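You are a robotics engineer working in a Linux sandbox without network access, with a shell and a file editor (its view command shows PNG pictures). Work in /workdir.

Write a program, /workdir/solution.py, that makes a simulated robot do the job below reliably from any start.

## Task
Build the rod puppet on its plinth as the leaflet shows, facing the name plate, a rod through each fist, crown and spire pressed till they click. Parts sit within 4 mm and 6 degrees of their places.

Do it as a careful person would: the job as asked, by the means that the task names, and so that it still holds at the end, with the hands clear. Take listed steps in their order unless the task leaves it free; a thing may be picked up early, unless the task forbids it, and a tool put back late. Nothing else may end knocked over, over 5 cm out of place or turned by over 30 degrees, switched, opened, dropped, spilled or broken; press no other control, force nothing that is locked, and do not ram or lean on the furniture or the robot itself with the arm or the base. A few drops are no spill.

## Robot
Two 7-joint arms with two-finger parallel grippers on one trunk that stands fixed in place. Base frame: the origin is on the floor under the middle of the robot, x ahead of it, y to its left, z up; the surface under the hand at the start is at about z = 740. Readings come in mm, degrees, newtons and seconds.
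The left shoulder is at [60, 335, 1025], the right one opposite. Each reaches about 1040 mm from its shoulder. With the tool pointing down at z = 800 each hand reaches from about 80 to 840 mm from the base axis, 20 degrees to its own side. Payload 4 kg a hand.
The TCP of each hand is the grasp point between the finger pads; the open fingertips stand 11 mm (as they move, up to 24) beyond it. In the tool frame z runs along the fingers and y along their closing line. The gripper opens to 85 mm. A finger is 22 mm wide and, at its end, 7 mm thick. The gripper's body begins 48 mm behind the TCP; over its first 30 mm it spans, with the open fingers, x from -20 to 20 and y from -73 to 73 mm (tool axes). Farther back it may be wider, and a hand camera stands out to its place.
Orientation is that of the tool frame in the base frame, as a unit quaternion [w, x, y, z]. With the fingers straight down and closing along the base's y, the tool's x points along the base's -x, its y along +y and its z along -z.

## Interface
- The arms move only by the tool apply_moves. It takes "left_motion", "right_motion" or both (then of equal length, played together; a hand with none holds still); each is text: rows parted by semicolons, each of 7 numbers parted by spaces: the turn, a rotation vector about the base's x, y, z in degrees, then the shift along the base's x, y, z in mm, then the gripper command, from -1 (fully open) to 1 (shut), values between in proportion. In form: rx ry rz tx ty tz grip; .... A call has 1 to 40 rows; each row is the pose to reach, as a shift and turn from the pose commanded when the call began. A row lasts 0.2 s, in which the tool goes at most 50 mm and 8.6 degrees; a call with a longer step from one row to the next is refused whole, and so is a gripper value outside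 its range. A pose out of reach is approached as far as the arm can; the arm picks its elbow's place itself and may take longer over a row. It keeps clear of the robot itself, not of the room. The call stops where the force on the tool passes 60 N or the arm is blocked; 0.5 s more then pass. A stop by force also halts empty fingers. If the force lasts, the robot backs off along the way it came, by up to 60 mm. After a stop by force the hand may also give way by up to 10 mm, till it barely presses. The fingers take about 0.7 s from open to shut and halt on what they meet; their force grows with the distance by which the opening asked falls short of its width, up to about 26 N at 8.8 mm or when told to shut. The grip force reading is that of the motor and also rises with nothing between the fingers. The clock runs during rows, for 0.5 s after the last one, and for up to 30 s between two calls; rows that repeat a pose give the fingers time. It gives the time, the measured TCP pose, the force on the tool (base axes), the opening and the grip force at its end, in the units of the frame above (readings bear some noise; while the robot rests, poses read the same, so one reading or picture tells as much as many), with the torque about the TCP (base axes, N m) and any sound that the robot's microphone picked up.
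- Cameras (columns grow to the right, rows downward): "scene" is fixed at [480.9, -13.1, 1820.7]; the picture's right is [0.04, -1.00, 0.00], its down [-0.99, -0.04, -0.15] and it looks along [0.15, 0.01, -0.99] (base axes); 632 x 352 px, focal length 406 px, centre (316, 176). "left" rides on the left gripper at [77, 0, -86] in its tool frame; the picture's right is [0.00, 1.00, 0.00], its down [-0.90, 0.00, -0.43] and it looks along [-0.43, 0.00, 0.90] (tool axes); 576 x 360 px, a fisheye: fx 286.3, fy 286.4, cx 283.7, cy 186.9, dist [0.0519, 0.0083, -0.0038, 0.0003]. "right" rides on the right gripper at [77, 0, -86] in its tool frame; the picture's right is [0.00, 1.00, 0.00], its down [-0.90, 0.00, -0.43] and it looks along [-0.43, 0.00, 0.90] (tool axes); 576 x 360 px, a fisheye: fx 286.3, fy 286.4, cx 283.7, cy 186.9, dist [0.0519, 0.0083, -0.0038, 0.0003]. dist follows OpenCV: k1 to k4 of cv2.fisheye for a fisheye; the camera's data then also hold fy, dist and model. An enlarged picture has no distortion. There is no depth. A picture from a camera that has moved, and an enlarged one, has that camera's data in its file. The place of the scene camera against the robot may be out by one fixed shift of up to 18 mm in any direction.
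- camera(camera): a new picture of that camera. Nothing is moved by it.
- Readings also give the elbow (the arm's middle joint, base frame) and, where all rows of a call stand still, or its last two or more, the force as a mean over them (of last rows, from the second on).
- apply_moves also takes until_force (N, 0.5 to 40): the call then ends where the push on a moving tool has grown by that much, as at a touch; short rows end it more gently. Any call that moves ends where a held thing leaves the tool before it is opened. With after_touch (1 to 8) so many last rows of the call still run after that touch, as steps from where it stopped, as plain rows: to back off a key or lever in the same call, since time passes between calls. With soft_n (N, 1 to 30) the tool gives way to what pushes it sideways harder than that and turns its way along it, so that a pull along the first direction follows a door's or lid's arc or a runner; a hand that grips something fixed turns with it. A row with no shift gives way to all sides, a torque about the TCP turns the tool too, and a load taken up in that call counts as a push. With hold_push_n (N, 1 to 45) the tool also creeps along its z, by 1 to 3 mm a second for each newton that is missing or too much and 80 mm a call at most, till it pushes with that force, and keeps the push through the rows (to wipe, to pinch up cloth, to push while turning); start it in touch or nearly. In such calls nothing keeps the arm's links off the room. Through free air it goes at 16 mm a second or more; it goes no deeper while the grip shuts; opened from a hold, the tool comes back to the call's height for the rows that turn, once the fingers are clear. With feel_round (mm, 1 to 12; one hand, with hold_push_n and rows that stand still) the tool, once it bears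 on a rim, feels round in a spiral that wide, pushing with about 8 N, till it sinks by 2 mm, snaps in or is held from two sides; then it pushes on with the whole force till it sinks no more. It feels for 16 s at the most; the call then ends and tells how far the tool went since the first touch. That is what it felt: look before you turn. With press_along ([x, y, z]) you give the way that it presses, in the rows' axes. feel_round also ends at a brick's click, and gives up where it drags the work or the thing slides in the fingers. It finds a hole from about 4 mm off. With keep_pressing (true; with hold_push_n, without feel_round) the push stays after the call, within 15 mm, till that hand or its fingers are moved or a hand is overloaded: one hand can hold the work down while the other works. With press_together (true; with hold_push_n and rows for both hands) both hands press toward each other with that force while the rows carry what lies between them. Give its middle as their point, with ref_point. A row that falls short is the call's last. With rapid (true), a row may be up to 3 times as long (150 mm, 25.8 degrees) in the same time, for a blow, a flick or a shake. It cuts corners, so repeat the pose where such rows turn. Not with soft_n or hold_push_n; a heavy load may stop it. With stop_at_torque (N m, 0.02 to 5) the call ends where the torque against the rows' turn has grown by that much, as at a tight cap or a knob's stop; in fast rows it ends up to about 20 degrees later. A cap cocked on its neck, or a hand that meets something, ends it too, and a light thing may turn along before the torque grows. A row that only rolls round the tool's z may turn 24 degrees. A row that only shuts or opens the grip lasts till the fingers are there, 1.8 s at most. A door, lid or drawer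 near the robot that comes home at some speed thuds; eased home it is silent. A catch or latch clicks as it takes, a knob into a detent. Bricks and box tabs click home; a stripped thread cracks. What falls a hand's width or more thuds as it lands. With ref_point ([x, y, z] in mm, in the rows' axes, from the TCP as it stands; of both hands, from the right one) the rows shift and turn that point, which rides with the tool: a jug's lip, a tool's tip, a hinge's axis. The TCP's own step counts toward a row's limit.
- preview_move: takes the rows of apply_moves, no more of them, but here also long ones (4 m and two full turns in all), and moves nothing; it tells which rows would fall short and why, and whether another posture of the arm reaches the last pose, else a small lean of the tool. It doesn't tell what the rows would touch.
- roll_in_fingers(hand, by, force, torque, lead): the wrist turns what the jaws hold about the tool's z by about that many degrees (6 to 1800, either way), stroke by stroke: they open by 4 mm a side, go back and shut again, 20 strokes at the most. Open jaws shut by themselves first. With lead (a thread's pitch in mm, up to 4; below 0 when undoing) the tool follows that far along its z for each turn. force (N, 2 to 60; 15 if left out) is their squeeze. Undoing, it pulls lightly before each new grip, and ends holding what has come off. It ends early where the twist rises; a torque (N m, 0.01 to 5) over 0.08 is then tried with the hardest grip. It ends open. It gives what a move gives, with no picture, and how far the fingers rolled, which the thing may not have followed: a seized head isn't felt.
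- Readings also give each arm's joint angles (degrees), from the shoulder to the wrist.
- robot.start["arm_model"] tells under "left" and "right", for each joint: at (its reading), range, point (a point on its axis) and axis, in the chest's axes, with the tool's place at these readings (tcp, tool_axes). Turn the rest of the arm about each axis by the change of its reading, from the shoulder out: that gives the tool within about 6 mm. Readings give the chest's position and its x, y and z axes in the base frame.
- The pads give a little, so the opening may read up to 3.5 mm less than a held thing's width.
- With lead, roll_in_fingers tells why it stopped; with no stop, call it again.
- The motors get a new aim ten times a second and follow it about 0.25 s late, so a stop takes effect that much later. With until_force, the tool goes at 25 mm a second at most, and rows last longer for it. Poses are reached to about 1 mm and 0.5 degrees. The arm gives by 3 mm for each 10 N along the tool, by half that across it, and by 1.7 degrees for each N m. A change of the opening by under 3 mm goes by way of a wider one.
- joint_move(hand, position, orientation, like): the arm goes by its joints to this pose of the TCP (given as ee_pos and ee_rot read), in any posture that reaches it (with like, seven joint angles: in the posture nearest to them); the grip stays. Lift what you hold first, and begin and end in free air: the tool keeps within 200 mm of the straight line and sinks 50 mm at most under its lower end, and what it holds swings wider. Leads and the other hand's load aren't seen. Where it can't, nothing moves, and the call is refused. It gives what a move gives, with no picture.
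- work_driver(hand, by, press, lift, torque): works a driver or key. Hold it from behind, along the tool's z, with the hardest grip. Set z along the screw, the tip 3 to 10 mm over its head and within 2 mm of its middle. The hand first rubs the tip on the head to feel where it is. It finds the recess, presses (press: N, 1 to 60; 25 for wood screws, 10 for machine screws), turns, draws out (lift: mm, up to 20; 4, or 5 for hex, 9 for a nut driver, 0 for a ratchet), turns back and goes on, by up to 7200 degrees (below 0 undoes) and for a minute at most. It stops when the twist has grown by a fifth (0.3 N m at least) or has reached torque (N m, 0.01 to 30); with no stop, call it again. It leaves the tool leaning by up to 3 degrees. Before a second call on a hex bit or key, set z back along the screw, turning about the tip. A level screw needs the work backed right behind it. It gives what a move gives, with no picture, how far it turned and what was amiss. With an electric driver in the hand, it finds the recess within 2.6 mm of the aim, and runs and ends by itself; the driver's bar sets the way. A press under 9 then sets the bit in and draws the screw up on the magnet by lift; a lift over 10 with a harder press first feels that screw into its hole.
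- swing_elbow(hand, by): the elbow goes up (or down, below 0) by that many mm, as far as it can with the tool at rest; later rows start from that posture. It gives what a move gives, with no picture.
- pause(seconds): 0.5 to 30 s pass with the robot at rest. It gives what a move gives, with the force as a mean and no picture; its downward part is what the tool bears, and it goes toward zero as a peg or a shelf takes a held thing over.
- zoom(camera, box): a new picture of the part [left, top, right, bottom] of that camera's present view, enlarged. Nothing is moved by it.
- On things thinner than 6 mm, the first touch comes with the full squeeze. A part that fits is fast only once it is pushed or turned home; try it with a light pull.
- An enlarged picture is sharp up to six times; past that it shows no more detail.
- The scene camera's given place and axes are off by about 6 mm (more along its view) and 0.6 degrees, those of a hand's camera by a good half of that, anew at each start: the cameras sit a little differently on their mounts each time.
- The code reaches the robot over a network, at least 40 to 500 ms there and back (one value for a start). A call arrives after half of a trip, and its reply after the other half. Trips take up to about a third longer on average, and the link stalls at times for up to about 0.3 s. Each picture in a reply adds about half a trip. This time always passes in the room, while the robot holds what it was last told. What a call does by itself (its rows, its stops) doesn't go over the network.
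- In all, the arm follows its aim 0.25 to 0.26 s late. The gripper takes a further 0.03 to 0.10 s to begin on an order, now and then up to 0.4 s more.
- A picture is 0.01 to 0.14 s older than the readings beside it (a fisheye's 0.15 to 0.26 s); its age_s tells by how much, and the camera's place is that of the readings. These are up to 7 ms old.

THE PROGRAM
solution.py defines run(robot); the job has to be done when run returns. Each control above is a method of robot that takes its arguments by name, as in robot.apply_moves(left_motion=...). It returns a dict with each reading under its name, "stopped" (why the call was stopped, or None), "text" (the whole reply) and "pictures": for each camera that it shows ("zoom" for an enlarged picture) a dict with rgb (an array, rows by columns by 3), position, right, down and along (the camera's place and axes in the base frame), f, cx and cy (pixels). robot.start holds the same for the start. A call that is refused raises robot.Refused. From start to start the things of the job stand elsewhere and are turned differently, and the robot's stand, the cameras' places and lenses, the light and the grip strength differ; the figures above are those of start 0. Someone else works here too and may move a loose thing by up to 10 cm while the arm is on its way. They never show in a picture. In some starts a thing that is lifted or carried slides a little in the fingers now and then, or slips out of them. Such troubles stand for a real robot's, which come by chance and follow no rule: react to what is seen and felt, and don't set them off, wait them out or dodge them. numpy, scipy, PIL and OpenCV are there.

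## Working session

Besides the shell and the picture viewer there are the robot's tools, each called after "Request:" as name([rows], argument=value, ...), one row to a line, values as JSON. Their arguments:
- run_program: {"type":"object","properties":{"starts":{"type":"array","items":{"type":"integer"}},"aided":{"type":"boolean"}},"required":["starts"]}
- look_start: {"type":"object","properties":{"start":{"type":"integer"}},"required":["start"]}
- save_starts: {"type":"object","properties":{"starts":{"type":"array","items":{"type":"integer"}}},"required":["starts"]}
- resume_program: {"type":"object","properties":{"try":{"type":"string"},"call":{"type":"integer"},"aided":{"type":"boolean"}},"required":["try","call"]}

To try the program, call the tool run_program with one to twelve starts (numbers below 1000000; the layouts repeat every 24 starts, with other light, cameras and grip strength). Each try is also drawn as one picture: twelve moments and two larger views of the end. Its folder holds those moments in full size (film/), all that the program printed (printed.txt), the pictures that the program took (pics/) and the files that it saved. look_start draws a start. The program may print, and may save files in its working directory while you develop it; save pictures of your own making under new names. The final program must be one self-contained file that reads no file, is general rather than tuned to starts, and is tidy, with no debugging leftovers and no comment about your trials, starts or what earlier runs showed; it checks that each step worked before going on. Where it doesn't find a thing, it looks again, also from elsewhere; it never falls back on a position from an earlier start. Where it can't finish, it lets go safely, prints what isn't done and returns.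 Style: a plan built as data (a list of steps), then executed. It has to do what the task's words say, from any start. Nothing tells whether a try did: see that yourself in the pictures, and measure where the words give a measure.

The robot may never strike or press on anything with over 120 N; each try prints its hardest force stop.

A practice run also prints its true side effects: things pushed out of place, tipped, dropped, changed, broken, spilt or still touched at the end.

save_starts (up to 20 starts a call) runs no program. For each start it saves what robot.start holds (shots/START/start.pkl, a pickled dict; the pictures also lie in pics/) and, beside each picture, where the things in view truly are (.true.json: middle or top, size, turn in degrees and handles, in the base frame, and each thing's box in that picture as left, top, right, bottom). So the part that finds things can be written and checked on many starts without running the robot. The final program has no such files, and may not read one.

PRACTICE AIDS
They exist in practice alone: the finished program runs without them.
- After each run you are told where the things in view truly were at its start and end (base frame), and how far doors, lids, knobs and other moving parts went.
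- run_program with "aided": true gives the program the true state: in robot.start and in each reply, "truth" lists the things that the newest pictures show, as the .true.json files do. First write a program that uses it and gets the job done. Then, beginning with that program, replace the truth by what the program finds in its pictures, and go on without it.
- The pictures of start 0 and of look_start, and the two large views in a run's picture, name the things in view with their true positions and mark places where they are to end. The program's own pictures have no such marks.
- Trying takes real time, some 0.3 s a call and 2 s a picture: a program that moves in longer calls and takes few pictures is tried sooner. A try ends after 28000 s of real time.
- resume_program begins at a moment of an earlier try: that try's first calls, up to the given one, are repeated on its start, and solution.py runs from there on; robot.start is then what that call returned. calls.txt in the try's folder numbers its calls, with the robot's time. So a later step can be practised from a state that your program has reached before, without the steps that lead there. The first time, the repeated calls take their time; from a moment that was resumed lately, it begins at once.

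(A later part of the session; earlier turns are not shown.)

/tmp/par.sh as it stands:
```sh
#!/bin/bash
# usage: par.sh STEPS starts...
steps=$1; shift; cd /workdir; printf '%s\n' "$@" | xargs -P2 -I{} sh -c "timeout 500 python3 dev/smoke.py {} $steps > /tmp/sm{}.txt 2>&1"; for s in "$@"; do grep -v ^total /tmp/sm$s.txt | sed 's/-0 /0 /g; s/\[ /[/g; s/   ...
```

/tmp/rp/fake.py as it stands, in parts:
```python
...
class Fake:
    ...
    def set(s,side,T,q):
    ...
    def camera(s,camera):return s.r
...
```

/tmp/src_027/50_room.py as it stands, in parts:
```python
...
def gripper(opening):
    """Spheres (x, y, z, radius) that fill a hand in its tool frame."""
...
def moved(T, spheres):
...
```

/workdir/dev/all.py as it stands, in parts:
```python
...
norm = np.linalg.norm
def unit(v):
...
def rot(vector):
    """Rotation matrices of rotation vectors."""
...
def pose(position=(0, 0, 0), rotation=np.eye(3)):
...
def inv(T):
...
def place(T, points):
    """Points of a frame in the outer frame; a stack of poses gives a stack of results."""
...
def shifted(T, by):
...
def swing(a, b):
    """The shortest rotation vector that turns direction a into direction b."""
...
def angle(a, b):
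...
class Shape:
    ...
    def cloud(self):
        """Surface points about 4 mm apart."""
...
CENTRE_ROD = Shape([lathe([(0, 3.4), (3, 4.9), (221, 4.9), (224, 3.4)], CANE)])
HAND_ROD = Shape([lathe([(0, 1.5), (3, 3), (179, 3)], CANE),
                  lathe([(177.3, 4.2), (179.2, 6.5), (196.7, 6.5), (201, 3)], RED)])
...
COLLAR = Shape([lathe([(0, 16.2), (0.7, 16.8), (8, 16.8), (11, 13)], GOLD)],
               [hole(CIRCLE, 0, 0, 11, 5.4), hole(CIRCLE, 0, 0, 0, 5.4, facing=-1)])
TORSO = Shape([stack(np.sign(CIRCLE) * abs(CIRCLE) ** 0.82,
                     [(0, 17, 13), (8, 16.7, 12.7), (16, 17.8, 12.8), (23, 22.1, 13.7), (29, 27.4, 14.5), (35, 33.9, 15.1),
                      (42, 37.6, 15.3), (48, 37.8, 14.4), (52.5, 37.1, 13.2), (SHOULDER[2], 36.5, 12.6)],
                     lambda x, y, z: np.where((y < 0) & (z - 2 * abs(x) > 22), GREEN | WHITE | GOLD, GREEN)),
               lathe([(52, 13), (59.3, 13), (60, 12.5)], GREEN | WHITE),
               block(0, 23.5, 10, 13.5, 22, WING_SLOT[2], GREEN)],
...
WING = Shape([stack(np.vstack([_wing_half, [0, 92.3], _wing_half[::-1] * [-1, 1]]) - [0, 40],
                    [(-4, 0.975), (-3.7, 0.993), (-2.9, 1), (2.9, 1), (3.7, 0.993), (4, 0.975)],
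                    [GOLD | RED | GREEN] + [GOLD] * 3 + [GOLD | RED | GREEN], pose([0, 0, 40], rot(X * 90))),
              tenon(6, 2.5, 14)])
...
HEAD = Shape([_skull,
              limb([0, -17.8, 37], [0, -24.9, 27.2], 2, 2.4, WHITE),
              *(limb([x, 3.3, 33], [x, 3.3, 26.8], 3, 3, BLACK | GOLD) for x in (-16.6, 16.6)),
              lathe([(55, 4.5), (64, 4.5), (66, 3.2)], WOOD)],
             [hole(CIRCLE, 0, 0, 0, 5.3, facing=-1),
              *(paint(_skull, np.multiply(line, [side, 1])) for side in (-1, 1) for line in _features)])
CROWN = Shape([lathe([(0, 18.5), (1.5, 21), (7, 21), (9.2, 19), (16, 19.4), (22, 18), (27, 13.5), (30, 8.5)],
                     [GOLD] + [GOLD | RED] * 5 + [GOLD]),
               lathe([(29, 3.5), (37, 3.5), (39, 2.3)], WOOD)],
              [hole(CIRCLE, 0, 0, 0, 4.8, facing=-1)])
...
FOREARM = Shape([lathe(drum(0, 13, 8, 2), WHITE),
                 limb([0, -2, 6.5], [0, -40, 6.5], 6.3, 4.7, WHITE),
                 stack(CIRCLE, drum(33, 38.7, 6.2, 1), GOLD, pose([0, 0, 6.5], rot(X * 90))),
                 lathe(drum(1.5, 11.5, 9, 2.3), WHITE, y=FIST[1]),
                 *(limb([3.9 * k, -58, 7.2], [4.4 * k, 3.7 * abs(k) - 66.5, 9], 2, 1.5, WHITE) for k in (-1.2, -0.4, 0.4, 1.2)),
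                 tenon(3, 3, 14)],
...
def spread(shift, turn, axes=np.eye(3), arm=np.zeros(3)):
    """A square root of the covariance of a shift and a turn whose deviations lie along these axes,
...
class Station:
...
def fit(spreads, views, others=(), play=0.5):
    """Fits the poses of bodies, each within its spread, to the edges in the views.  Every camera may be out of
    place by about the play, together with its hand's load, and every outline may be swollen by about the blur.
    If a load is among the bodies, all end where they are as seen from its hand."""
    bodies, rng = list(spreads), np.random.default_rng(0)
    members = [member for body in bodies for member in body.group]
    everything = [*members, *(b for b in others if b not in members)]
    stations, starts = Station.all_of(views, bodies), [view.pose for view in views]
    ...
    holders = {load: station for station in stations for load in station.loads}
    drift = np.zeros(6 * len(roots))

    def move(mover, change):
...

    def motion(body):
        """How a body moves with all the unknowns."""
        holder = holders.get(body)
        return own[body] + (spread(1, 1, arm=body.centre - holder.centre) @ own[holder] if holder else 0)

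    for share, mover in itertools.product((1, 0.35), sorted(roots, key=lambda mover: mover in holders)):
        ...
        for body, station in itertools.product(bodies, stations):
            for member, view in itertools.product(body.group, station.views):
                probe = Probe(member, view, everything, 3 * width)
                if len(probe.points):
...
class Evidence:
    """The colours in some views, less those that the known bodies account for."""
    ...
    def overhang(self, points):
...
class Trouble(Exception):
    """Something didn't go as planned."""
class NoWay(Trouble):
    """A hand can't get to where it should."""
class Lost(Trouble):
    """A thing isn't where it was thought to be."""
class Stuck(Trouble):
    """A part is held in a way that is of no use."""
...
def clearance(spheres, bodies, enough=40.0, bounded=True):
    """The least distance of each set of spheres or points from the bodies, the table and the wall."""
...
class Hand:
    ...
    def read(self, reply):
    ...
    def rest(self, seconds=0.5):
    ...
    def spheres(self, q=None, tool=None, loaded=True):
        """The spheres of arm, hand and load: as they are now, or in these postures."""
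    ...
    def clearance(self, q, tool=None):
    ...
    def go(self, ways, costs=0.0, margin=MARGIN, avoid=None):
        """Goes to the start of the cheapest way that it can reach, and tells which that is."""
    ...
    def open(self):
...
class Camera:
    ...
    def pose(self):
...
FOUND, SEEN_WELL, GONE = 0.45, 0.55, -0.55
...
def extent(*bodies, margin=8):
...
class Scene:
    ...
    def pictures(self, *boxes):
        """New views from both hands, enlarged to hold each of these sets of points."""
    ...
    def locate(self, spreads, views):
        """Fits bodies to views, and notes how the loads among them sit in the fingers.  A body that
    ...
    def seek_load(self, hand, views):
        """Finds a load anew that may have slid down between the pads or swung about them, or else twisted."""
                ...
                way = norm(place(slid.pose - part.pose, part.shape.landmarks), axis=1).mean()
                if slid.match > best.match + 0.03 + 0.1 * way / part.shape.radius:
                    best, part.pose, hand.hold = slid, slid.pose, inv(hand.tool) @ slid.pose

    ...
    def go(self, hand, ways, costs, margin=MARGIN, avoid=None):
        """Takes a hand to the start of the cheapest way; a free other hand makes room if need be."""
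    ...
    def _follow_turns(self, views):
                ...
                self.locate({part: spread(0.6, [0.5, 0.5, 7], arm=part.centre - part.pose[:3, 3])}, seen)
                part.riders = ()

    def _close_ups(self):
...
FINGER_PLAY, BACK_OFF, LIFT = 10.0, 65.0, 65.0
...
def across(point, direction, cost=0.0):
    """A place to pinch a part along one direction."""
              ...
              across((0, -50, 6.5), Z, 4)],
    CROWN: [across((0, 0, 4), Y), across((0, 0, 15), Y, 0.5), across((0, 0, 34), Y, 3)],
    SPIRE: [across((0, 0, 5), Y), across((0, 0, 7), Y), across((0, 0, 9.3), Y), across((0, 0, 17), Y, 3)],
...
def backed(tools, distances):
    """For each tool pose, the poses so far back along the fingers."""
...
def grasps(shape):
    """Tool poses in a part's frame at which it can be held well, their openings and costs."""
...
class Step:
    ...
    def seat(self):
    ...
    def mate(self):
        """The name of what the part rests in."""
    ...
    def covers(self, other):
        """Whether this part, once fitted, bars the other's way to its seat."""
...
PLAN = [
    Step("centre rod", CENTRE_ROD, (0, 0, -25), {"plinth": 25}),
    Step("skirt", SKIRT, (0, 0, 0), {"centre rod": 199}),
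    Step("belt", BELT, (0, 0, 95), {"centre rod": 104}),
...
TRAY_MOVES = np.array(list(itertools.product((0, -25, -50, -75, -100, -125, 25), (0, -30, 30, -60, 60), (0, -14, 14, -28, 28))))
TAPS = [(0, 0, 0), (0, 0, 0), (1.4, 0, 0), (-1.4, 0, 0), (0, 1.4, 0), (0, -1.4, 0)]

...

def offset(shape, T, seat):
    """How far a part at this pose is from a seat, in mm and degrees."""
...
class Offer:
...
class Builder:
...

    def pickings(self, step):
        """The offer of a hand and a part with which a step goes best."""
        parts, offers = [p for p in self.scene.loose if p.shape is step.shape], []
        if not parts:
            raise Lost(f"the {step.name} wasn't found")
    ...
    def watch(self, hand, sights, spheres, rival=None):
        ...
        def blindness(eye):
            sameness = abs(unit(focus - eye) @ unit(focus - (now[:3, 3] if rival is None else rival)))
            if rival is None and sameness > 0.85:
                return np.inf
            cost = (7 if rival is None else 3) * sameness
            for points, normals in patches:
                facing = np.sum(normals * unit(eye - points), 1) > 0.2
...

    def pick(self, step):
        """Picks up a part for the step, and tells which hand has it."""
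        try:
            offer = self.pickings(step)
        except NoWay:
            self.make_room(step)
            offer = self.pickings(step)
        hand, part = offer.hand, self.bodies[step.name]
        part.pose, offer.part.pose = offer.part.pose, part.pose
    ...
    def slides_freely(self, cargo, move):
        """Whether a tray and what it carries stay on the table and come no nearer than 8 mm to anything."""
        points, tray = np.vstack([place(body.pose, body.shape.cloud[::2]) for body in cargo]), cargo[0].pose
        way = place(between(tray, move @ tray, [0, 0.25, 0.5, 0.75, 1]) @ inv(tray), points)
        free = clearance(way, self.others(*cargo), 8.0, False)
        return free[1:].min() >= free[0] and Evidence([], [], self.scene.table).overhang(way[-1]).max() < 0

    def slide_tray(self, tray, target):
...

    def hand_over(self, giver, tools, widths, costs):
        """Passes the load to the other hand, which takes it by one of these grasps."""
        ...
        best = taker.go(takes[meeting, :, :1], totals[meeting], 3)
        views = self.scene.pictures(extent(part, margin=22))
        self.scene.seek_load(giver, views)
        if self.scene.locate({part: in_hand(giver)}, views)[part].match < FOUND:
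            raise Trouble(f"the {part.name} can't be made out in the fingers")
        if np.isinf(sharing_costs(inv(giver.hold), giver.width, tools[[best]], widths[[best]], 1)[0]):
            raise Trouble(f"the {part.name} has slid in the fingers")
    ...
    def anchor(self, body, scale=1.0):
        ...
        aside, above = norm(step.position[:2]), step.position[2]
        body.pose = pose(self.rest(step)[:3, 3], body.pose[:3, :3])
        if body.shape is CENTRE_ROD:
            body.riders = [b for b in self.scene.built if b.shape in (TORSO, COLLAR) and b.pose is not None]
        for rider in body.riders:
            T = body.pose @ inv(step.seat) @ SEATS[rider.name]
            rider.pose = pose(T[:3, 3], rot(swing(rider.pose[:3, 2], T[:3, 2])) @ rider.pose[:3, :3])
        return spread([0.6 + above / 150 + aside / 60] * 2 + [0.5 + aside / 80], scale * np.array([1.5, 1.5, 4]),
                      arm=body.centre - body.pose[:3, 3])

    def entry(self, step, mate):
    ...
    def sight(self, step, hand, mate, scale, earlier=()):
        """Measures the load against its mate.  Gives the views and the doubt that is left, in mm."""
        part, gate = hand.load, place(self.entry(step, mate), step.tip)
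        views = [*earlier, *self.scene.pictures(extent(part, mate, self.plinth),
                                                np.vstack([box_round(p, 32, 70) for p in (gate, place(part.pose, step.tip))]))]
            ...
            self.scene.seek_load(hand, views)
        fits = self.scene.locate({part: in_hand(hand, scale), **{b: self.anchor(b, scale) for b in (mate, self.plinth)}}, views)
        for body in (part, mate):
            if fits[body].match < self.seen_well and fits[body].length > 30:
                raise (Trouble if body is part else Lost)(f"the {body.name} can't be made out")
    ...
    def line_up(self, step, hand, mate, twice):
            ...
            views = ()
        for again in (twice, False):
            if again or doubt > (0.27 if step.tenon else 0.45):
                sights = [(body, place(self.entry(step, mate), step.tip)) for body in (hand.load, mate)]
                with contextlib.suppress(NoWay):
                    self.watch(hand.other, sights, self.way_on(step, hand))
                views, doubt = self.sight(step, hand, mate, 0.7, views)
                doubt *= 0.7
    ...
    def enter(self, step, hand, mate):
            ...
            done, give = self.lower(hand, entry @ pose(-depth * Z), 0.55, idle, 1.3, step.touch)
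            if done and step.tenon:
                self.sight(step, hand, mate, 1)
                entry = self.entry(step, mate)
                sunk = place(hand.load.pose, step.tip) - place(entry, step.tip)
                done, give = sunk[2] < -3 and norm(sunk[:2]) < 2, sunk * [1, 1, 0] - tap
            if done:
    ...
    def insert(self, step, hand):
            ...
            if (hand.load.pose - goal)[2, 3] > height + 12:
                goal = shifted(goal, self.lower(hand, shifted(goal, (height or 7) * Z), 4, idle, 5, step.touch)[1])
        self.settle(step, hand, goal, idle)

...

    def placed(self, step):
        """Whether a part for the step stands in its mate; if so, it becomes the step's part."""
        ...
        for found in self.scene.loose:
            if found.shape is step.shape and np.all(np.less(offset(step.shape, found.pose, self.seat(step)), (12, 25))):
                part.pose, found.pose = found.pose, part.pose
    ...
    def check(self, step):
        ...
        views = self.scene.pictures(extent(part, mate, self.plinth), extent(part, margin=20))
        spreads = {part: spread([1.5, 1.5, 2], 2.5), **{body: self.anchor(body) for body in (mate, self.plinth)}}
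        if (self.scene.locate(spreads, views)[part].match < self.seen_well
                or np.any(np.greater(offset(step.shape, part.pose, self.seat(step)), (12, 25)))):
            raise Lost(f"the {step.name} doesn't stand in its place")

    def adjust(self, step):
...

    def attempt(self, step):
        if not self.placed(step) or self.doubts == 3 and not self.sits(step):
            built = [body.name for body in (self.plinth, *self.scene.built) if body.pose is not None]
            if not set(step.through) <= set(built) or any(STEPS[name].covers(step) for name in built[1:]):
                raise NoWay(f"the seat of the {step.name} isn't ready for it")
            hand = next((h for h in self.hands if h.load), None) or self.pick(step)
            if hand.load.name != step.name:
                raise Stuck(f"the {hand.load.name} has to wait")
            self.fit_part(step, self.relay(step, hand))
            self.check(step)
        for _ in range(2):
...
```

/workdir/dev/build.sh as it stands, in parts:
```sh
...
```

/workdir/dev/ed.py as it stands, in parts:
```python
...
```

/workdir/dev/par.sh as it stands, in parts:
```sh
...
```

```bash
cd /workdir; python3 - <<'E'
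import sys; sys.path.insert(0,'dev')
from ed import *
sub(G,"CROWN: [across((0, 0, 4), Y), across((0, 0, 15), Y, 0.5), across((0, 0, 34), Y, 3)],",
      "CROWN: [across((0, 0, 4), Y), across((0, 0, 5.5), Y), across((0, 0, 15), Y, 6), across((0, 0, 34), Y, 6)],")
sub(V,'''    """Fits the poses of bodies, each within its spread, to the edges in the views.  Every camera may be out of
    place by about the play, together with its hand's load, and every outline may be swollen by about the blur.
    If a load is among the bodies, all end where they are as seen from its hand."""
    bodies, rng = list(spreads), np.random.default_rng(0)
    members = [member for body in bodies for member in body.group]
''','''    """Fits the poses of bodies, each within its spread, to the edges in the views; a rider's spread is its play
    on its carrier.  Every camera may be out of place by about the play, together with its hand's load, and every
    outline may be swollen by about the blur.  If a load is among the bodies, all end as seen from its hand."""
    bodies, rng = list(spreads), np.random.default_rng(0)
    members = list(dict.fromkeys(member for body in bodies for member in body.group))
''',
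'''    drift = np.zeros(6 * len(roots))
''','''    carriers = {**{rider: body for body in bodies for rider in body.riders}, **holders}
    drift = np.zeros(6 * len(roots))
''',
'''        holder = holders.get(body)
        return own[body] + (spread(1, 1, arm=body.centre - holder.centre) @ own[holder] if holder else 0)
''','''        carrier = carriers.get(body)
        return own[body] + (spread(1, 1, arm=body.centre - carrier.centre) @ motion(carrier) if carrier else 0)
''',
'''            for member, view in itertools.product(body.group, station.views):
                probe''','''            for member, view in itertools.product([body, *(b for b in body.riders if b not in spreads)], station.views):
                probe''')
sub(SC,"if slid.match > best.match + 0.03 + 0.1 * way / part.shape.radius:","if slid.match > max(best.match + 0.03 + 0.1 * way / part.shape.radius, 0.52):")
sub(W,
'''def offset(shape, T, seat):''','''def likeness(a, b):
    """How nearly two lines of sight agree, in space or as seen from above."""
    return max(abs(unit(a) @ unit(b)), abs(unit(a[:2]) @ unit(b[:2])))


def offset(shape, T, seat):''',
'''TAPS = [''','''RIDERS = {CENTRE_ROD: (TORSO, COLLAR), TORSO: (WING,)}
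TAPS = [''',
'''            sameness = abs(unit(focus - eye) @ unit(focus - (now[:3, 3] if rival is None else rival)))
            if rival is None and sameness > 0.85:
                return np.inf
            cost = (7 if rival is None else 3) * sameness
''','''            if rival is None and angle(focus - eye, focus - now[:3, 3]) < 32:
                return np.inf
            cost = 7 * likeness(focus - eye, focus - now[:3, 3]) if rival is None else 3.5 * likeness(focus - eye, focus - rival)
''',
'''    def pickings(self, step):
        """The offer of a hand and a part with which a step goes best."""
        parts, offers = [p for p in self.scene.loose if p.shape is step.shape], []
''','''    def pickings(self, step, parts=None):
        """The offer of a hand and one of the parts with which a step goes best."""
        parts, offers = parts or [p for p in self.scene.loose if p.shape is step.shape], []
''',
'''    def pick(self, step):
        """Picks up a part for the step, and tells which hand has it."""
        try:
            offer = self.pickings(step)
        except NoWay:
            self.make_room(step)
            offer = self.pickings(step)
''','''    def pick(self, step, parts=None):
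        """Picks up a part for the step, and tells which hand has it."""
        try:
            offer = self.pickings(step, parts)
        except NoWay:
            self.make_room(step)
            offer = self.pickings(step, parts)
''',
'''np.vstack([place(body.pose, body.shape.cloud[::2]) for body in cargo]), cargo[0].pose''','''np.vstack([place(body.pose, body.shape.cloud) for body in cargo]), cargo[0].pose''',
'''        free = clearance(way, self.others(*cargo), 8.0, False)
        return free[1:].min() >= free[0] and Evidence([], [], self.scene.table).overhang(way[-1]).max() < 0
''','''        rooms = (clearance(way, [body], 8.0, False) for body in self.others(*cargo))
        return (Evidence([], [], self.scene.table).overhang(way[-1]).max() < 0
                and all(room[1:].min() >= room[0] for room in rooms))
''',
'''        views = self.scene.pictures(extent(part, margin=22))
        self.scene.seek_load(giver, views)
        if self.scene.locate({part: in_hand(giver)}, views)[part].match < FOUND:
            raise Trouble(f"the {part.name} can't be made out in the fingers")
''','''        views, match = self.make_out(giver)
        if match < SEEN_WELL:
            self.watch(taker, [(part, part.centre)], giver.spheres(loaded=False)[None])
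            if self.make_out(giver, views)[1] < FOUND:
                raise Trouble(f"the {part.name} can't be made out in the fingers")
            best = taker.go(backed(part.pose @ tools, [BACK_OFF]), totals[meeting], 3)
''',
'''    def hand_over(self, giver''','''    def make_out(self, hand, earlier=()):
        """Measures how the load sits in the fingers.  Gives the views and the match."""
        views = [*earlier, *self.scene.pictures(extent(hand.load, margin=22))]
        self.scene.seek_load(hand, views)
        return views, self.scene.locate({hand.load: in_hand(hand)}, views)[hand.load].match

    def hand_over(self, giver''',
'''        body.pose = pose(self.rest(step)[:3, 3], body.pose[:3, :3])
        if body.shape is CENTRE_ROD:
            body.riders = [b for b in self.scene.built if b.shape in (TORSO, COLLAR) and b.pose is not None]
        for rider in body.riders:
            T = body.pose @ inv(step.seat) @ SEATS[rider.name]
            rider.pose = pose(T[:3, 3], rot(swing(rider.pose[:3, 2], T[:3, 2])) @ rider.pose[:3, :3])
        return spread([0.6 + above / 150 + aside / 60] * 2 + [0.5 + aside / 80], scale * np.array([1.5, 1.5, 4]),
                      arm=body.centre - body.pose[:3, 3])
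''','''        upright = body.shape in (TORSO, HEAD, CROWN)
        body.pose = pose(self.rest(step)[:3, 3], rot(swing(body.pose[:3, 2], Z) * upright) @ body.pose[:3, :3])
        body.riders = [b for b in self.scene.built if b.shape in RIDERS.get(body.shape, ()) and b.pose is not None]
        for rider in body.riders:
            T = body.pose @ inv(step.seat) @ SEATS[rider.name]
            spun = pose(T[:3, 3], rot(swing(rider.pose[:3, 2], T[:3, 2])) @ rider.pose[:3, :3])
            rider.pose = T if STEPS[rider.name].tenon else spun
        tilt = 0.6 if upright else 1.5 * scale
        return spread([0.6 + above / 150 + aside / 60] * 2 + [0.5 + aside / 80], [tilt, tilt, 4 * scale],
                      arm=body.centre - body.pose[:3, 3])

    def anchors(self, mate, scale=1.0):
        """The spreads of a mate, of the plinth and of what is plugged into the mate and shows its turn."""
        spreads = {body: self.anchor(body, scale) for body in (mate, self.plinth)}
        return spreads | {b: spread(0.5, 1, arm=b.centre - b.pose[:3, 3]) for b in mate.riders if STEPS[b.name].tenon}
''',
'''        views = [*earlier, *self.scene.pictures(extent(part, mate, self.plinth),''','''        views = [*earlier, *self.scene.pictures(extent(part, *mate.group, self.plinth),''',
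'''{part: in_hand(hand, scale), **{b: self.anchor(b, scale) for b in (mate, self.plinth)}}''','''{part: in_hand(hand, scale), **self.anchors(mate, scale)}''',
'''fits[body].match < self.seen_well and fits[body].length > 30:''','''fits[body].match < self.seen_well and fits[body].length > 150:''',
'''        for again in (twice, False):
            if again or doubt > (0.27 if step.tenon else 0.45):
                sights = [(body, place(self.entry(step, mate), step.tip)) for body in (hand.load, mate)]
                with contextlib.suppress(NoWay):
                    self.watch(hand.other, sights, self.way_on(step, hand))
''','''        gate = place(self.entry(step, mate), step.tip)
        one_sided = mate.shape is FOREARM and likeness(*(gate - h.camera.pose[:3, 3] for h in self.hands)) > 0.7
        for again in (twice or one_sided, False):
            if again or doubt > (0.27 if step.tenon else 0.45):
                with contextlib.suppress(NoWay):
                    self.watch(hand.other, [(hand.load, gate), (mate, gate)], self.way_on(step, hand))
''',
'''            if done and step.tenon:
''','''            if done and (step.tenon or mate.shape is FOREARM):
''',
'''norm(sunk[:2]) < 2,''','''norm(sunk[:2]) < 3.5,''',
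'''                goal = shifted(goal, self.lower(hand, shifted(goal, (height or 7) * Z), 4, idle, 5, step.touch)[1])
''','''                through, give = self.lower(hand, shifted(goal, (height or 7) * Z), 4, idle, 5, step.touch)
                if height and not through:
                    raise Trouble(f"the {step.name} sticks in the {name}")
                goal = shifted(goal, give)
''',
'''        spreads = {part: spread([1.5, 1.5, 2], 2.5), **{body: self.anchor(body) for body in (mate, self.plinth)}}
        if (self.scene.locate(spreads, views)[part].match < self.seen_well
                or np.any(np.greater(offset(step.shape, part.pose, self.seat(step)), (12, 25)))):
            raise Lost(f"the {step.name} doesn't stand in its place")
''','''        fits = self.scene.locate({part: spread([1.5, 1.5, 2], 2.5), **self.anchors(mate)}, views)
        if fits[mate].match < FOUND and fits[mate].length > 150:
            raise Lost(f"the {mate.name} doesn't stand in its place")
        if fits[part].match < self.seen_well or not self.near_seat(step, part):
            raise Lost(f"the {step.name} doesn't stand in its place")
''',
'''    def placed(self, step):''','''    def near_seat(self, step, part):
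        return np.all(np.less(offset(step.shape, part.pose, self.seat(step)), (12, 25)))

    def placed(self, step):''',
'''np.all(np.less(offset(step.shape, found.pose, self.seat(step)), (12, 25))):''','''self.near_seat(step, found):''',
'''    def attempt(self, step):
        if not self.placed(step) or self.doubts == 3 and not self.sits(step):
            built = [body.name for body in (self.plinth, *self.scene.built) if body.pose is not None]
            if not set(step.through) <= set(built) or any(STEPS[name].covers(step) for name in built[1:]):
                raise NoWay(f"the seat of the {step.name} isn't ready for it")
            hand = next((h for h in self.hands if h.load), None) or self.pick(step)
            if hand.load.name != step.name:
                raise Stuck(f"the {hand.load.name} has to wait")
            self.fit_part(step, self.relay(step, hand))
''','''    def free_seat(self, step):
        """Sees to it that the step's mates are there, and draws out a hand rod that would be in its way."""
        if not set(step.through) <= {body.name for body in (self.plinth, *self.scene.built) if body.pose is not None}:
            raise Lost(f"the {step.mate} isn't ready for the {step.name}")
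        for later in PLAN:
            part = self.bodies[later.name]
            if later.covers(step) and (part in self.scene.built or self.placed(later)):
                if later.shape is not HAND_ROD:
                    raise NoWay(f"the {later.name} covers the seat of the {step.name}")
                self.scene.built = [body for body in self.scene.built if body is not part]
                self.set_down(self.pick(later, [part]))
                raise Lost(f"the {later.name} had to come out again")

    def attempt(self, step):
        if not self.placed(step) or self.doubts == 3 and not self.sits(step):
            holder = next((hand for hand in self.hands if hand.load), None)
            if holder and holder.load.name != step.name:
                raise Stuck(f"the {holder.load.name} has to wait")
            self.free_seat(step)
            self.fit_part(step, self.relay(step, holder or self.pick(step)))
''')
E
python3 - <<'E'
import glob,re
for f in sorted(glob.glob('/workdir/runs/02[2-9]_*/log.txt')):
    L=open(f).read().split('\n');on=False
    for l in L:
        if '> enter' in l: on='hand rod' in l and 'forearm' in l
        if on and re.search(r' -1[0-9][0-9]\.\d 1\.0',l) and 'stopped' in l: print(f[14:-8],l[:150])
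E
cat dev/t38.py
```

```text
027_start140 672 1225s apply_moves R 33r 0.1 0.2 0.0 -0.0 0.8 -125.9 1.0 4.0 -> [657.2, -129.1, 1081.8] [-0.1, -1.1, 3.0] 12.8 {'stopped': "stopped in row 8 (right
from fake import *
import re
def look_scene(run,n,cache={}):
    run='runs/'+run
    if run not in cache:
        robot=Fake(int(run.split('start')[1])%24);b=Builder(robot);st=load(f'{run}/state_01.pkl');b.scene.table=st['table'];b.scene.unseen.pose=None
        for h,d in zip(b.hands,st['hands']): h.camera.colour_table=d['colour_table']
        cache[run]=b
    b=cache[run];sc=b.scene;cams={h.side:h.camera for h in sc.hands}
    V,B,d=get_look(run,n,cams)
    for x in sc.things: x.pose=d['before'].get(x.name);x.riders=()
    sc.built=[x for x in sc.parts if x.pose is not None and offset(x.shape,x.pose,b.seat(STEPS[x.name]))[0]<8 and x.name not in d['loads'].values()]
    L=open(f'{run}/log.txt').read();L=L[:L.index(f'look {n}:')]
    for h in sc.hands:
        h.tool=d['tools'][h.side];h.load=d['loads'][h.side] and b.bodies[d['loads'][h.side]]
        if h.load: h.hold=inv(h.tool)@h.load.pose;h.width=float(re.findall(rf'apply_moves {h.side[0].upper()} .*?\] \[.*?\] (\S+)',L)[-1])
    return b,V,d
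def truth(d,x):
    near=[t for t in d['truth'] if globals().get(NAMES.get(t['name'],'')) is x.shape];t=min(near,key=lambda t:norm(x.centre-t['centre']))
    return f"E={np.round(x.centre-t['centre'],1)} tilt {angle(x.pose[:3,2],Z):.0f}/{t['tilt']} yaw {wrap(np.degrees(np.arctan2(x.pose[1,0],x.pose[0,0]))-t['yaw']):.0f}"
if __name__=='__main__':
  for run,n in [('025_start89',n) for n in (52,54,55,57)]+[('025_start89',int(sys.argv[1]))]:
    b,V,d=look_scene(run,n);h=next(h for h in b.hands if h.load);t=time.time();print(n,truth(d,h.load),end=' -> ')
    b.scene.seek_load(h,V);f=b.scene.locate({h.load:in_hand(h)},V)[h.load];print(f'{f.match:.2f}',truth(d,h.load),f'{time.time()-t:.0f}s')
```

```bash
cd /workdir; python3 - <<'E'
import sys; sys.path.insert(0,'dev')
from ed import *
sub(W,'''        part, gate = hand.load, place(self.entry(step, mate), step.tip)
        views = [*earlier''','''        part, gate, anchors = hand.load, place(self.entry(step, mate), step.tip), self.anchors(mate, scale)
        views = [*earlier''','''**self.anchors(mate, scale)}''','''**anchors}''')
sub(SC,'''seen)
                part.riders = ()''','''seen)
            part.riders = ()''')
E
cat > dev/t46.py <<'E'
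# usage: t46.py RUN a-b : refits looks with the present anchors, carrying the mate's pose on
from bench import *
run=sys.argv[1];a,z=map(int,sys.argv[2].split('-'));keep=None;hold=None
L=open(f'runs/{run}/log.txt').read()
for n in range(a,z+1):
    d=pickle.load(open(f'runs/{run}/looks/{n:03}.pkl','rb'))
    if 'loads' not in d or len(d['spreads'])<3 or not any(x in d['spreads'] for x in d['loads'].values()): continue
    b,V,d=look_scene(run,n);sc=b.scene;h=next(h for h in b.hands if h.load);part=h.load;names=list(d['spreads']);mate=b.bodies[names[1]]
    if keep is not None: mate.pose=keep;h.hold=hold;part.pose=h.tool@hold
    scale=min(1,norm(d['spreads'][part.name][3:],2)/norm(in_hand(h)[3:],2));t=time.time()
    A=b.anchors(mate,scale)
    if scale>.9: sc.seek_load(h,V)
    f=sc.locate({part:in_hand(h,scale),**A},V);keep=mate.pose;hold=h.hold
    print(n,' | '.join(f'{x.name[-5:]} {f[x].match:.2f} {f[x].length:.0f} {truth(d,x)}' for x in f if x is not b.plinth),f'{time.time()-t:.0f}s',flush=True)
E
python3 dev/t46.py 027_start133 52-66
```

```text
52 r arm 0.81 728 E=[-1.3 -0.3 -0.3] tilt 0/0 yaw 0 | torso 0.80 630 E=[-2.4  0.5 -0.3] tilt 0/0 yaw -0 | wing 0.77 735 E=[-1.3 -0.8 -0.5] tilt 0/0 yaw -0 8s
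53 r arm 0.79 698 E=[-1.1 -0.3 -0.3] tilt 0/0 yaw -1 | torso 0.82 504 E=[-1.7  0.2 -0.6] tilt 0/0 yaw -0 | wing 0.86 650 E=[-0.7 -0.8 -0.4] tilt 0/0 yaw -0 3s
54 r arm 0.80 1443 E=[-1.1 -0.3 -0.2] tilt 1/0 yaw -1 | torso 0.64 970 E=[-0.9  0.2 -0.6] tilt 1/0 yaw 1 | wing 0.85 1127 E=[-0.5 -1.  -0.3] tilt 0/0 yaw 0 4s
55 r arm 0.80 596 E=[-1.6 -0.2  0.1] tilt 3/2 yaw -1 | torso 0.85 372 E=[-2.2 -0.6 -0.3] tilt 0/0 yaw 1 | wing 0.82 409 E=[-1.4 -0.7 -0.5] tilt 1/0 yaw 1 5s
56 r arm 0.77 702 E=[-1.8 -0.6  0.6] tilt 1/0 yaw -1 | torso 0.78 455 E=[-1.6 -0.7  0.1] tilt 1/0 yaw 1 | wing 0.85 408 E=[-0.9 -1.7 -0.1] tilt 1/0 yaw 0 4s
57 r arm 0.82 1377 E=[-1.6 -0.3 -0.1] tilt 1/0 yaw -1 | torso 0.77 917 E=[-1.5 -0.7 -0.2] tilt 0/0 yaw 1 | wing 0.81 1100 E=[-0.8 -1.4 -0.2] tilt 0/0 yaw 0 4s
58 r arm 0.85 591 E=[-1.3 -0.9  1.4] tilt 3/2 yaw 0 | torso 0.68 499 E=[-0.9 -2.9 -0.7] tilt 1/0 yaw -0 | wing 0.75 658 E=[-0.5 -2.1 -0.4] tilt 1/0 yaw 1 2s
59 r arm 0.78 694 E=[-1.3 -0.9  1. ] tilt 3/2 yaw -1 | torso 0.71 523 E=[-1.4 -2.5 -0.2] tilt 1/0 yaw 0 | wing 0.82 853 E=[-0.9 -2.3 -0. ] tilt 0/0 yaw 1 2s
60 r arm 0.87 662 E=[-1.2 -0.5  0. ] tilt 1/1 yaw 0 | torso 0.62 496 E=[-0.  -3.7 -3. ] tilt 0/0 yaw 3 | wing 0.62 603 E=[ 0.2 -4.7 -2.5] tilt 2/0 yaw 2 2s
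61 r arm 0.81 1299 E=[-1.3 -0.2  0. ] tilt 1/1 yaw -0 | torso 0.74 857 E=[-1.2 -0.5 -0.5] tilt 0/0 yaw 1 | wing 0.80 932 E=[-0.8 -1.1 -0.4] tilt 0/0 yaw 1 3s
62 r arm 0.75 748 E=[-1.   0.1 -0. ] tilt 3/2 yaw -0 | torso 0.83 378 E=[-1.4 -0.3 -0.4] tilt 0/0 yaw 0 | wing 0.84 373 E=[-0.6 -1.  -0.7] tilt 0/0 yaw -0 3s
63 r arm 0.81 741 E=[-1.9 -0.2  0.4] tilt 5/5 yaw -0 | torso 0.81 416 E=[-1.5 -0.1 -0.4] tilt 0/0 yaw 1 | wing 0.87 408 E=[-1.  -0.8 -0.5] tilt 0/0 yaw -0 2s
64 r arm 0.78 719 E=[-2.   0.3  0.5] tilt 5/5 yaw -0 | torso 0.80 415 E=[-1.4  0.1 -0.3] tilt 0/0 yaw 1 | wing 0.86 351 E=[-1.  -0.6 -0.6] tilt 0/0 yaw -0 2s
65 r arm 0.80 1257 E=[-2.  -0.1  0.6] tilt 5/5 yaw -0 | torso 0.79 871 E=[-1.7 -0.5 -0.2] tilt 0/0 yaw 1 | wing 0.79 943 E=[-0.7 -1.1 -0.5] tilt 1/0 yaw -0 3s
66 r arm 0.87 491 E=[-1.2 -0.4  1.1] tilt 6/6 yaw 0 | torso 0.74 335 E=[-1.  -1.3 -0.3] tilt 0/0 yaw 0 | wing 0.75 591 E=[-1.3 -1.3 -0.2] tilt 0/0 yaw 0 2s
```

```bash
cd /workdir; dev/build.sh dev/tail.py; time dev/par.sh 13 18 20 21 22 0 4 15 17 | cut -c1-200
```

```text
2892 solution.py
18 crown cpu 9 sim 50 l at[3 3 36] z[-0.6 -0.6 -0.5] y[-0.7 0.7 0 ] w37
20 crown cpu 8 sim 59 l at[1 -4 36] z[-0.2 0.8 -0.5] y[1 0.3 0 ] w37
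21 crown cpu 8 sim 51 l at[2 -3 36] z[-0.4 0.7 -0.5] y[0.9 0.5 0 ] w37
22 crown cpu 7 sim 37 l at[-1 -4 36] z[0.2 0.8 -0.5] y[1 -0.3 0 ] w37
0 crown cpu 9 sim 49 r at[-4 1 36] z[0.8 -0.2 -0.5] y[-0.3 -1 0 ] w37
4 crown cpu 9 sim 54 l at[2 -3 36] z[-0.4 0.7 -0.5] y[0.9 0.5 0 ] w37
15 crown cpu 11 sim 56 r at[0 0 24] z[0 0 -1] y[-0.9 0.5 0 ] w42
17 crown cpu 9 sim 49 l at[3 3 36] z[-0.6 -0.6 -0.5] y[-0.7 0.7 0 ] w37
real	0m40.461s
user	1m2.466s
sys	0m15.281s
```

```bash
cd /workdir; cat > dev/t47.py <<'E'
from lib import *
S=globals()[sys.argv[1]];T,w,c=grasps(S)
low=np.array([ (moved(t,gripper(round(x)))[:,2]-moved(t,gripper(round(x)))[:,3]).min() for t,x in zip(T,w)])
rows=[i for i in np.argsort(c) if low[i]>float(sys.argv[2]) and T[i,1,1]>0 and T[i,0,2]>=-1e-6]
for i in rows[:int(sys.argv[3])]: print(T[i,:3,3].round(1),T[i,:3,2].round(2),f'w{w[i]:.1f} cost {c[i]:.1f} low {low[i]:.1f}')
E
python3 dev/t47.py CROWN 0 22; grep -n "def gripper" -A32 src/50_room.py; grep -n "def finger_end" -A5 src/50_room.py
```

```text
[-0.   0.  23.4] [ 0.  0. -1.] w42.0 cost 2.0 low 0.5
[-0.   0.  23.9] [ 0.  0. -1.] w42.0 cost 2.5 low 1.0
[-0.   0.  25.4] [ 0.  0. -1.] w42.0 cost 5.1 low 2.5
[-0.   0.  33.3] [ 0.  0. -1.] w38.7 cost 8.4 low 10.0
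[-5.3  0.  34.6] [ 0.26  0.   -0.97] w38.7 cost 9.8 low 9.5
[-0.   0.  35.3] [ 0.  0. -1.] w38.7 cost 10.0 low 12.0
[-5.9  0.  25.3] [ 0.5   0.   -0.87] w42.0 cost 10.2 low 0.3
[-3.1  0.  37.1] [ 0.71  0.   -0.71] w38.3 cost 10.8 low 13.2
[-2.2  0.  37.7] [ 0.5   0.   -0.87] w38.7 cost 12.0 low 12.4
[-3.1  0.  26.5] [ 0.26  0.   -0.97] w42.0 cost 13.3 low 1.8
[-0.   0.  26.9] [ 0.  0. -1.] w42.0 cost 15.6 low 4.0
[-1.1  0.  38.2] [ 0.26  0.   -0.97] w38.7 cost 16.9 low 13.1
[-0.   0.  38.3] [ 0.  0. -1.] w38.7 cost 19.5 low 15.0
[-12.7   0.   27.7] [ 0.71  0.   -0.71] w41.8 cost 21.6 low 4.1
[-13.7   0.   26.6] [ 0.5   0.   -0.87] w41.7 cost 25.5 low 1.7
[-14.1   0.   29.1] [ 0.71  0.   -0.71] w41.1 cost 27.4 low 5.5
[-9.   0.  30.6] [ 0.5   0.   -0.87] w41.1 cost 28.8 low 5.5
31:def gripper(opening):
32-    """Spheres (x, y, z, radius) that fill a hand in its tool frame."""
33-    w, e = opening / 2, finger_end(opening)
34-    knuckle = np.array([55 + opening / 12, -64 - opening / 3.7])
35-    finger = [(x, w + 3.2, e - z, 3.2) for x in (-8, -2.7, 2.7, 8) for z in (3.2, 9, 15, 21, 27, 34)]
36-    finger += [(x, w + y, e - 1, 1) for x in (-10, 10) for y in (1, 6)]
37-    finger += [(x, w + 8, e - z, 4.8) for x in (-3, 3) for z in (9, 16, 23, 30, 36)]
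38-    finger += [(x, w + 16, e - 44, 8) for x in (-6, 6)]
39-    for t in (0, 0.3, 0.6):
40-        finger += [(x, w + 6 + t * (6.7 - w), e - 43 - t * (33 + e), 6.5) for x in (-13, 0, 13)]
41-    for t in (0, 0.33, 0.66, 1):
42-        finger += [(x, *(1 - t) * np.array([w + 26, e - 48]) + t * knuckle, 9) for x in (-7, 7)]
43-    finger += [(x, 11, -60, 11) for x in (-6, 6)] + [(0, 22, -82, 20), (0, 42, -82, 14), (58, 27, -151, 25)]
44-    body = [(0, 0, -115, 41), (0, 0, -145, 44), (0, 0, -180, 47), (0, 0, -220, 47), (0, 0, -260, 48), (0, 0, -305, 56),
45-            (-40, 0, -92, 18), (-40, 0, -113, 18), (82, 0, -100, 20), (62, 0, -113, 13), (44, 0, -122, 13),
46-            (58, 0, -151, 25)]
47-    return np.vstack([finger, np.array(finger) * [1, -1, 1, 1], body])
48-
49-
50-def moved(T, spheres):
51-    centres = place(T, spheres[:, :3])
52-    return np.concatenate([centres, np.broadcast_to(spheres[:, 3:], centres.shape[:-1] + (1,))], -1)
53-
54-
55-def swept(spheres, margin):
56-    """The spheres all along a way through some sets of them, grown by a margin."""
57-    legs = [np.linspace(a, b, math.ceil(abs(b - a).max() / 45) + 1)[1:] for a, b in zip(spheres, spheres[1:])]
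58-    return np.vstack([spheres[:1], *legs]).reshape(-1, 4) + [0, 0, 0, margin]
59-
60-
61-def apart(spheres, others):
62-    """The least distance between each set of spheres and one other set."""
63-    sets = spheres.reshape(-1, *spheres.shape[-2:])
25:def finger_end(opening):
26-    """How far the fingertips stand beyond the TCP."""
27-    return min(24, math.sqrt(57.15 ** 2 - (opening / 2 - 5) ** 2) - 32)
28-
29-
30-@lru_cache(maxsize=None)
```

```bash
cd /workdir; python3 - <<'E'
import sys; sys.path.insert(0,'dev')
from ed import *
sub(G,"CROWN: [across((0, 0, 4), Y), across((0, 0, 5.5), Y), across((0, 0, 15), Y, 6), across((0, 0, 34), Y, 6)],",
      "CROWN: [across((0, 0, z), Y, cost) for z, cost in ((4, 0), (5.5, 0), (12, 2), (15, 2), (19, 3))],")
E
sed -i 's/ and T\[i,0,2\]>=-1e-6//' dev/t47.py; python3 dev/t47.py CROWN 1.5 24;  dev/par.sh 13 18 20 21 22 0 4 15 17 | cut -c1-200
```

```text
[-0.   0.  33.3] [ 0.  0. -1.] w38.7 cost 4.4 low 10.0
[-0.   0.  25.4] [ 0.  0. -1.] w42.0 cost 5.1 low 2.5
[12.   0.  32.9] [-0.87  0.   -0.5 ] w38.7 cost 5.7 low 12.1
[-5.3  0.  34.6] [ 0.26  0.   -0.97] w38.7 cost 5.8 low 9.5
[ 5.3  0.  34.6] [-0.26  0.   -0.97] w38.7 cost 6.0 low 9.5
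[-0.   0.  35.3] [ 0.  0. -1.] w38.7 cost 6.0 low 12.0
[ 8.   0.  35.5] [-0.71  0.   -0.71] w38.7 cost 6.4 low 11.7
[-8.   0.  35.5] [ 0.71  0.   -0.71] w38.7 cost 6.6 low 11.7
[ 3.5  0.  37. ] [-0.5   0.   -0.87] w38.7 cost 8.1 low 11.7
[-3.5  0.  37. ] [ 0.5   0.   -0.87] w38.7 cost 8.2 low 11.7
[-3.1  0.  26.5] [ 0.26  0.   -0.97] w42.0 cost 9.3 low 1.8
[ 3.1  0.  26.5] [-0.26  0.   -0.97] w42.0 cost 9.3 low 1.8
[-10.3   0.   34.2] [ 0.26  0.   -0.97] w38.7 cost 9.4 low 9.1
[10.3  0.  34.2] [-0.26  0.   -0.97] w38.7 cost 9.5 low 9.1
[ 1.3  0.  37.3] [ 0.26  0.   -0.97] w38.7 cost 9.6 low 12.2
[-1.3  0.  37.3] [-0.26  0.   -0.97] w38.7 cost 9.8 low 12.2
[ 9.2  0.  34.9] [-0.5   0.   -0.87] w38.7 cost 9.9 low 9.6
[-9.2  0.  34.9] [ 0.5   0.   -0.87] w38.7 cost 9.9 low 9.6
[ 6.   0.  36.3] [ 0.  0. -1.] w38.7 cost 10.2 low 13.0
[-6.   0.  36.3] [ 0.  0. -1.] w38.7 cost 10.3 low 13.0
[-0.   0.  26.9] [ 0.  0. -1.] w42.0 cost 11.6 low 4.0
[-4.7  0.  36.7] [ 0.26  0.   -0.97] w38.7 cost 11.8 low 11.6
[15.5  0.  23.9] [-0.87  0.   -0.5 ] w42.0 cost 12.2 low 3.3
[ 4.7  0.  36.7] [-0.26  0.   -0.97] w38.7 cost 12.2 low 11.6
18 crown cpu 13 sim 51 l at[8 8 33] z[-0.6 -0.6 -0.5] y[-0.7 0.7 0 ] w39
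20 crown cpu 12 sim 41 l at[3 -12 33] z[-0.2 0.8 -0.5] y[1 0.3 0 ] w39
21 crown cpu 10 sim 53 l at[6 -10 33] z[-0.4 0.7 -0.5] y[0.9 0.5 0 ] w39
22 crown cpu 9 sim 41 l at[-3 -12 33] z[0.2 0.8 -0.5] y[1 -0.3 0 ] w39
0 crown cpu 10 sim 49 r at[-12 3 33] z[0.8 -0.2 -0.5] y[-0.3 -1 0 ] w39
4 crown cpu 10 sim 57 l at[6 -10 33] z[-0.4 0.7 -0.5] y[0.9 0.5 0 ] w39
15 crown cpu 11 sim 63 r at[0 0 33] z[0 0 -1] y[-0.9 0.5 0 ] w39
17 crown cpu 9 sim 48 l at[8 8 33] z[-0.6 -0.6 -0.5] y[-0.7 0.7 0 ] w39
```

```bash
cd /workdir; cat dev/t42.py | head -20; python3 dev/t42.py 027_start141 $(grep -A8 "> check crown" runs/027_start141/log.txt | grep -o "look [0-9]*" | head -1 | cut -c6-) crown 2,3 500
```

```text
from t38 import *
def over(run,n,name,picks,size=600,cols=2,refit=True):
    b,V,d=look_scene(run,n);x=b.bodies[name];ims=[]
    for k in picks:
        v=V[k];x.pose=d['after'][name]
        f=fit({x:spread([1.5]*3,[1,1,1]) if refit else spread(.01,.01)},[v],b.scene.known)[x];print(k,f'{f.match:.2f} {f.length:.0f}',truth(d,x),norm(v.eye-x.centre).round())
        p=Probe(x,v,b.scene.known,1.5);o,t=p.peaks(.6);q=p.pixels;m=(q.min(0)+q.max(0))/2;h=max(q.max(0)-q.min(0))/2*1.15+6
        im=cv2.resize(cv2.getRectSubPix((255*(v.rgb/255.)**.75).astype('u1'),(int(2*h),int(2*h)),tuple(m.tolist())),(size,size),interpolation=cv2.INTER_CUBIC)
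        for a,oo,tt in zip((q-m+int(2*h)/2)*size/int(2*h),o,t): cv2.circle(im,tuple(a.astype(int).tolist()),2,(0,255,255) if tt*(abs(oo)<.3+1.5*p.blur)>.5 else (255,0,0),-1)
        ims.append(im)
    ims+=[ims[0]*0]*(-len(ims)%cols)
    cv2.imwrite('dev/t.png',np.vstack([np.hstack(ims[i:i+cols]) for i in range(0,len(ims),cols)])[...,::-1])
if __name__=='__main__':
    a=sys.argv;over(a[1],int(a[2]),a[3],[int(i) for i in a[4].split(',')],size=int(a[5]),cols=3)
2 0.81 238 E=[ 1.4 -1.2 -1.2] tilt 1/0 yaw -84 184.0
3 0.74 221 E=[-0.8  0.7  1.1] tilt 3/0 yaw -83 253.0
```

View /workdir/dev/t.png

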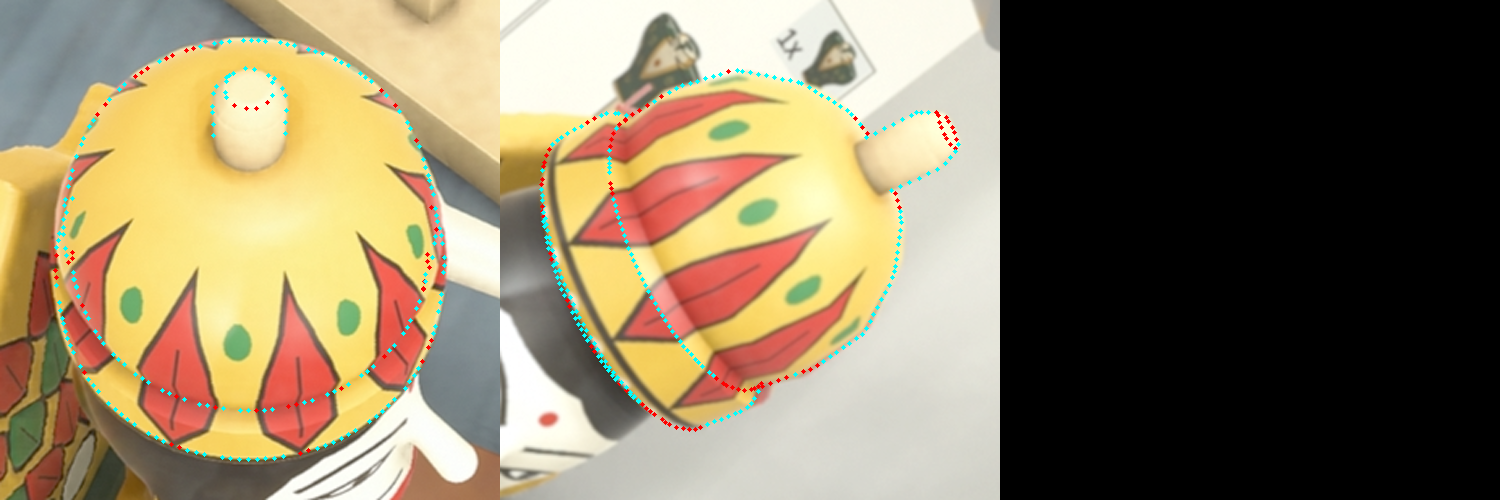

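```bash
cd /workdir; python3 - <<'E'
import sys; sys.path.insert(0,'dev')
from ed import *
sub(G,"((4, 0), (5.5, 0), (12, 2), (15, 2), (19, 3))]","((4, 0), (5.5, 0), (12, 2), (15, 2), (22.5, 2))]")
E
python3 dev/t47.py CROWN 1.5 18;  dev/par.sh 13 18 20 0 4 15 17 | cut -c1-200
```

```text
[-0.   0.  33.3] [ 0.  0. -1.] w38.7 cost 4.4 low 10.0
[-2.7  0.  25.2] [ 0.71  0.   -0.71] w41.9 cost 4.6 low 1.7
[ 2.7  0.  25.2] [-0.71  0.   -0.71] w41.9 cost 4.7 low 1.7
[ 3.2  0.  34.4] [-0.26  0.   -0.97] w38.7 cost 5.0 low 9.3
[-0.   0.  25.4] [ 0.  0. -1.] w42.0 cost 5.1 low 2.5
[-0.   0.  34.8] [ 0.  0. -1.] w38.7 cost 5.2 low 11.5
[-3.2  0.  34.4] [ 0.26  0.   -0.97] w38.7 cost 5.2 low 9.3
[ 3.5  0.  24.5] [-0.87  0.   -0.5 ] w40.7 cost 5.4 low 3.9
[-5.3  0.  34.6] [ 0.26  0.   -0.97] w38.7 cost 5.8 low 9.5
[ 5.3  0.  34.6] [-0.26  0.   -0.97] w38.7 cost 6.0 low 9.5
[-0.   0.  35.3] [ 0.  0. -1.] w38.7 cost 6.0 low 12.0
[-1.   0.  26.2] [ 0.26  0.   -0.97] w42.0 cost 7.7 low 1.5
[15.9  0.  31.7] [-0.87  0.   -0.5 ] w38.7 cost 7.8 low 10.9
[ 1.   0.  26.2] [-0.26  0.   -0.97] w42.0 cost 7.8 low 1.5
[-3.1  0.  26.5] [ 0.26  0.   -0.97] w42.0 cost 9.3 low 1.8
[ 3.1  0.  26.5] [-0.26  0.   -0.97] w42.0 cost 9.3 low 1.8
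[-0.   0.  26.4] [ 0.  0. -1.] w42.0 cost 9.9 low 3.5
[-0.   0.  26.9] [ 0.  0. -1.] w42.0 cost 11.6 low 4.0
18 crown cpu 9 sim 49 l at[2 2 25] z[-0.6 -0.6 -0.5] y[-0.7 0.7 0 ] w41
20 crown cpu 10 sim 54 r at[-3 1 25] z[0.8 -0.2 -0.5] y[-0.3 -1 0 ] w41
0 crown cpu 10 sim 50 r at[-3 1 25] z[0.8 -0.2 -0.5] y[-0.3 -1 0 ] w41
4 crown cpu 10 sim 49 r at[1 3 34] z[-0.1 -0.2 -1 ] y[-1 0.3 0 ] w39
15 crown cpu 14 sim 63 r at[0 0 33] z[0 0 -1] y[-0.9 0.5 0 ] w39
17 crown cpu 13 sim 53 r at[-1 -3 34] z[0.1 0.2 -1 ] y[1 -0.3 0 ] w39
```

```bash
cd /workdir; sed -e '/^only=/,$d' dev/smoke.py > dev/smoke2.py; cat >> dev/smoke2.py <<'E'
lib.ATTEMPTS=5
for step in PLAN: p=b.bodies[step.name];p.pose=b.seat(step);sc.built.append(p)
f=b.bodies['left forearm'];sc.built.remove(f);f.pose=pose([540,-150,748],rot(Y*90))
t=time.time();b.carry_out(PLAN[-1]);print(time.time()-t,' | '.join(log),b.undone())
E
for s in 20 4; do python3 dev/smoke2.py $s 0 2>&1 | tail -8 | cut -c1-600 & done; wait
```

```text
left forearm: the left hand finds no clear way
Traceback (most recent call last):
  File "/workdir/dev/smoke2.py", line 34, in <module>
    t=time.time();b.carry_out(PLAN[-1]);print(time.time()-t,' | '.join(log),b.undone())
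                  ~~~~~~~~~~~^^^^^^^^^^
  File "/workdir/dev/all.py", line 2708, in carry_out
    raise Trouble(f"the {step.name} couldn't be fitted")
lib.Trouble: the left forearm couldn't be fitted
    Lost free_seat:2671
left forearm: the left hand rod had to come out again
43.6505331993103 r at[ 12  3 113.] z[-0.9 -0.2 -0.3] y[-0.3 1  0 ] w6 | l at[-22 -54  7.] z[ 1 -0.2 0 ] y[ 0 0 -1.] w10 | r at[ 16 -30  6.] z[-1  0.3 0 ] y[ 0 0 -1.] w12 | r at[ 11 -6 192.] z[-0.9 0.4 -0.3] y[-0.5 -0.9 0 ] w13 ['crown', 'spire']
```

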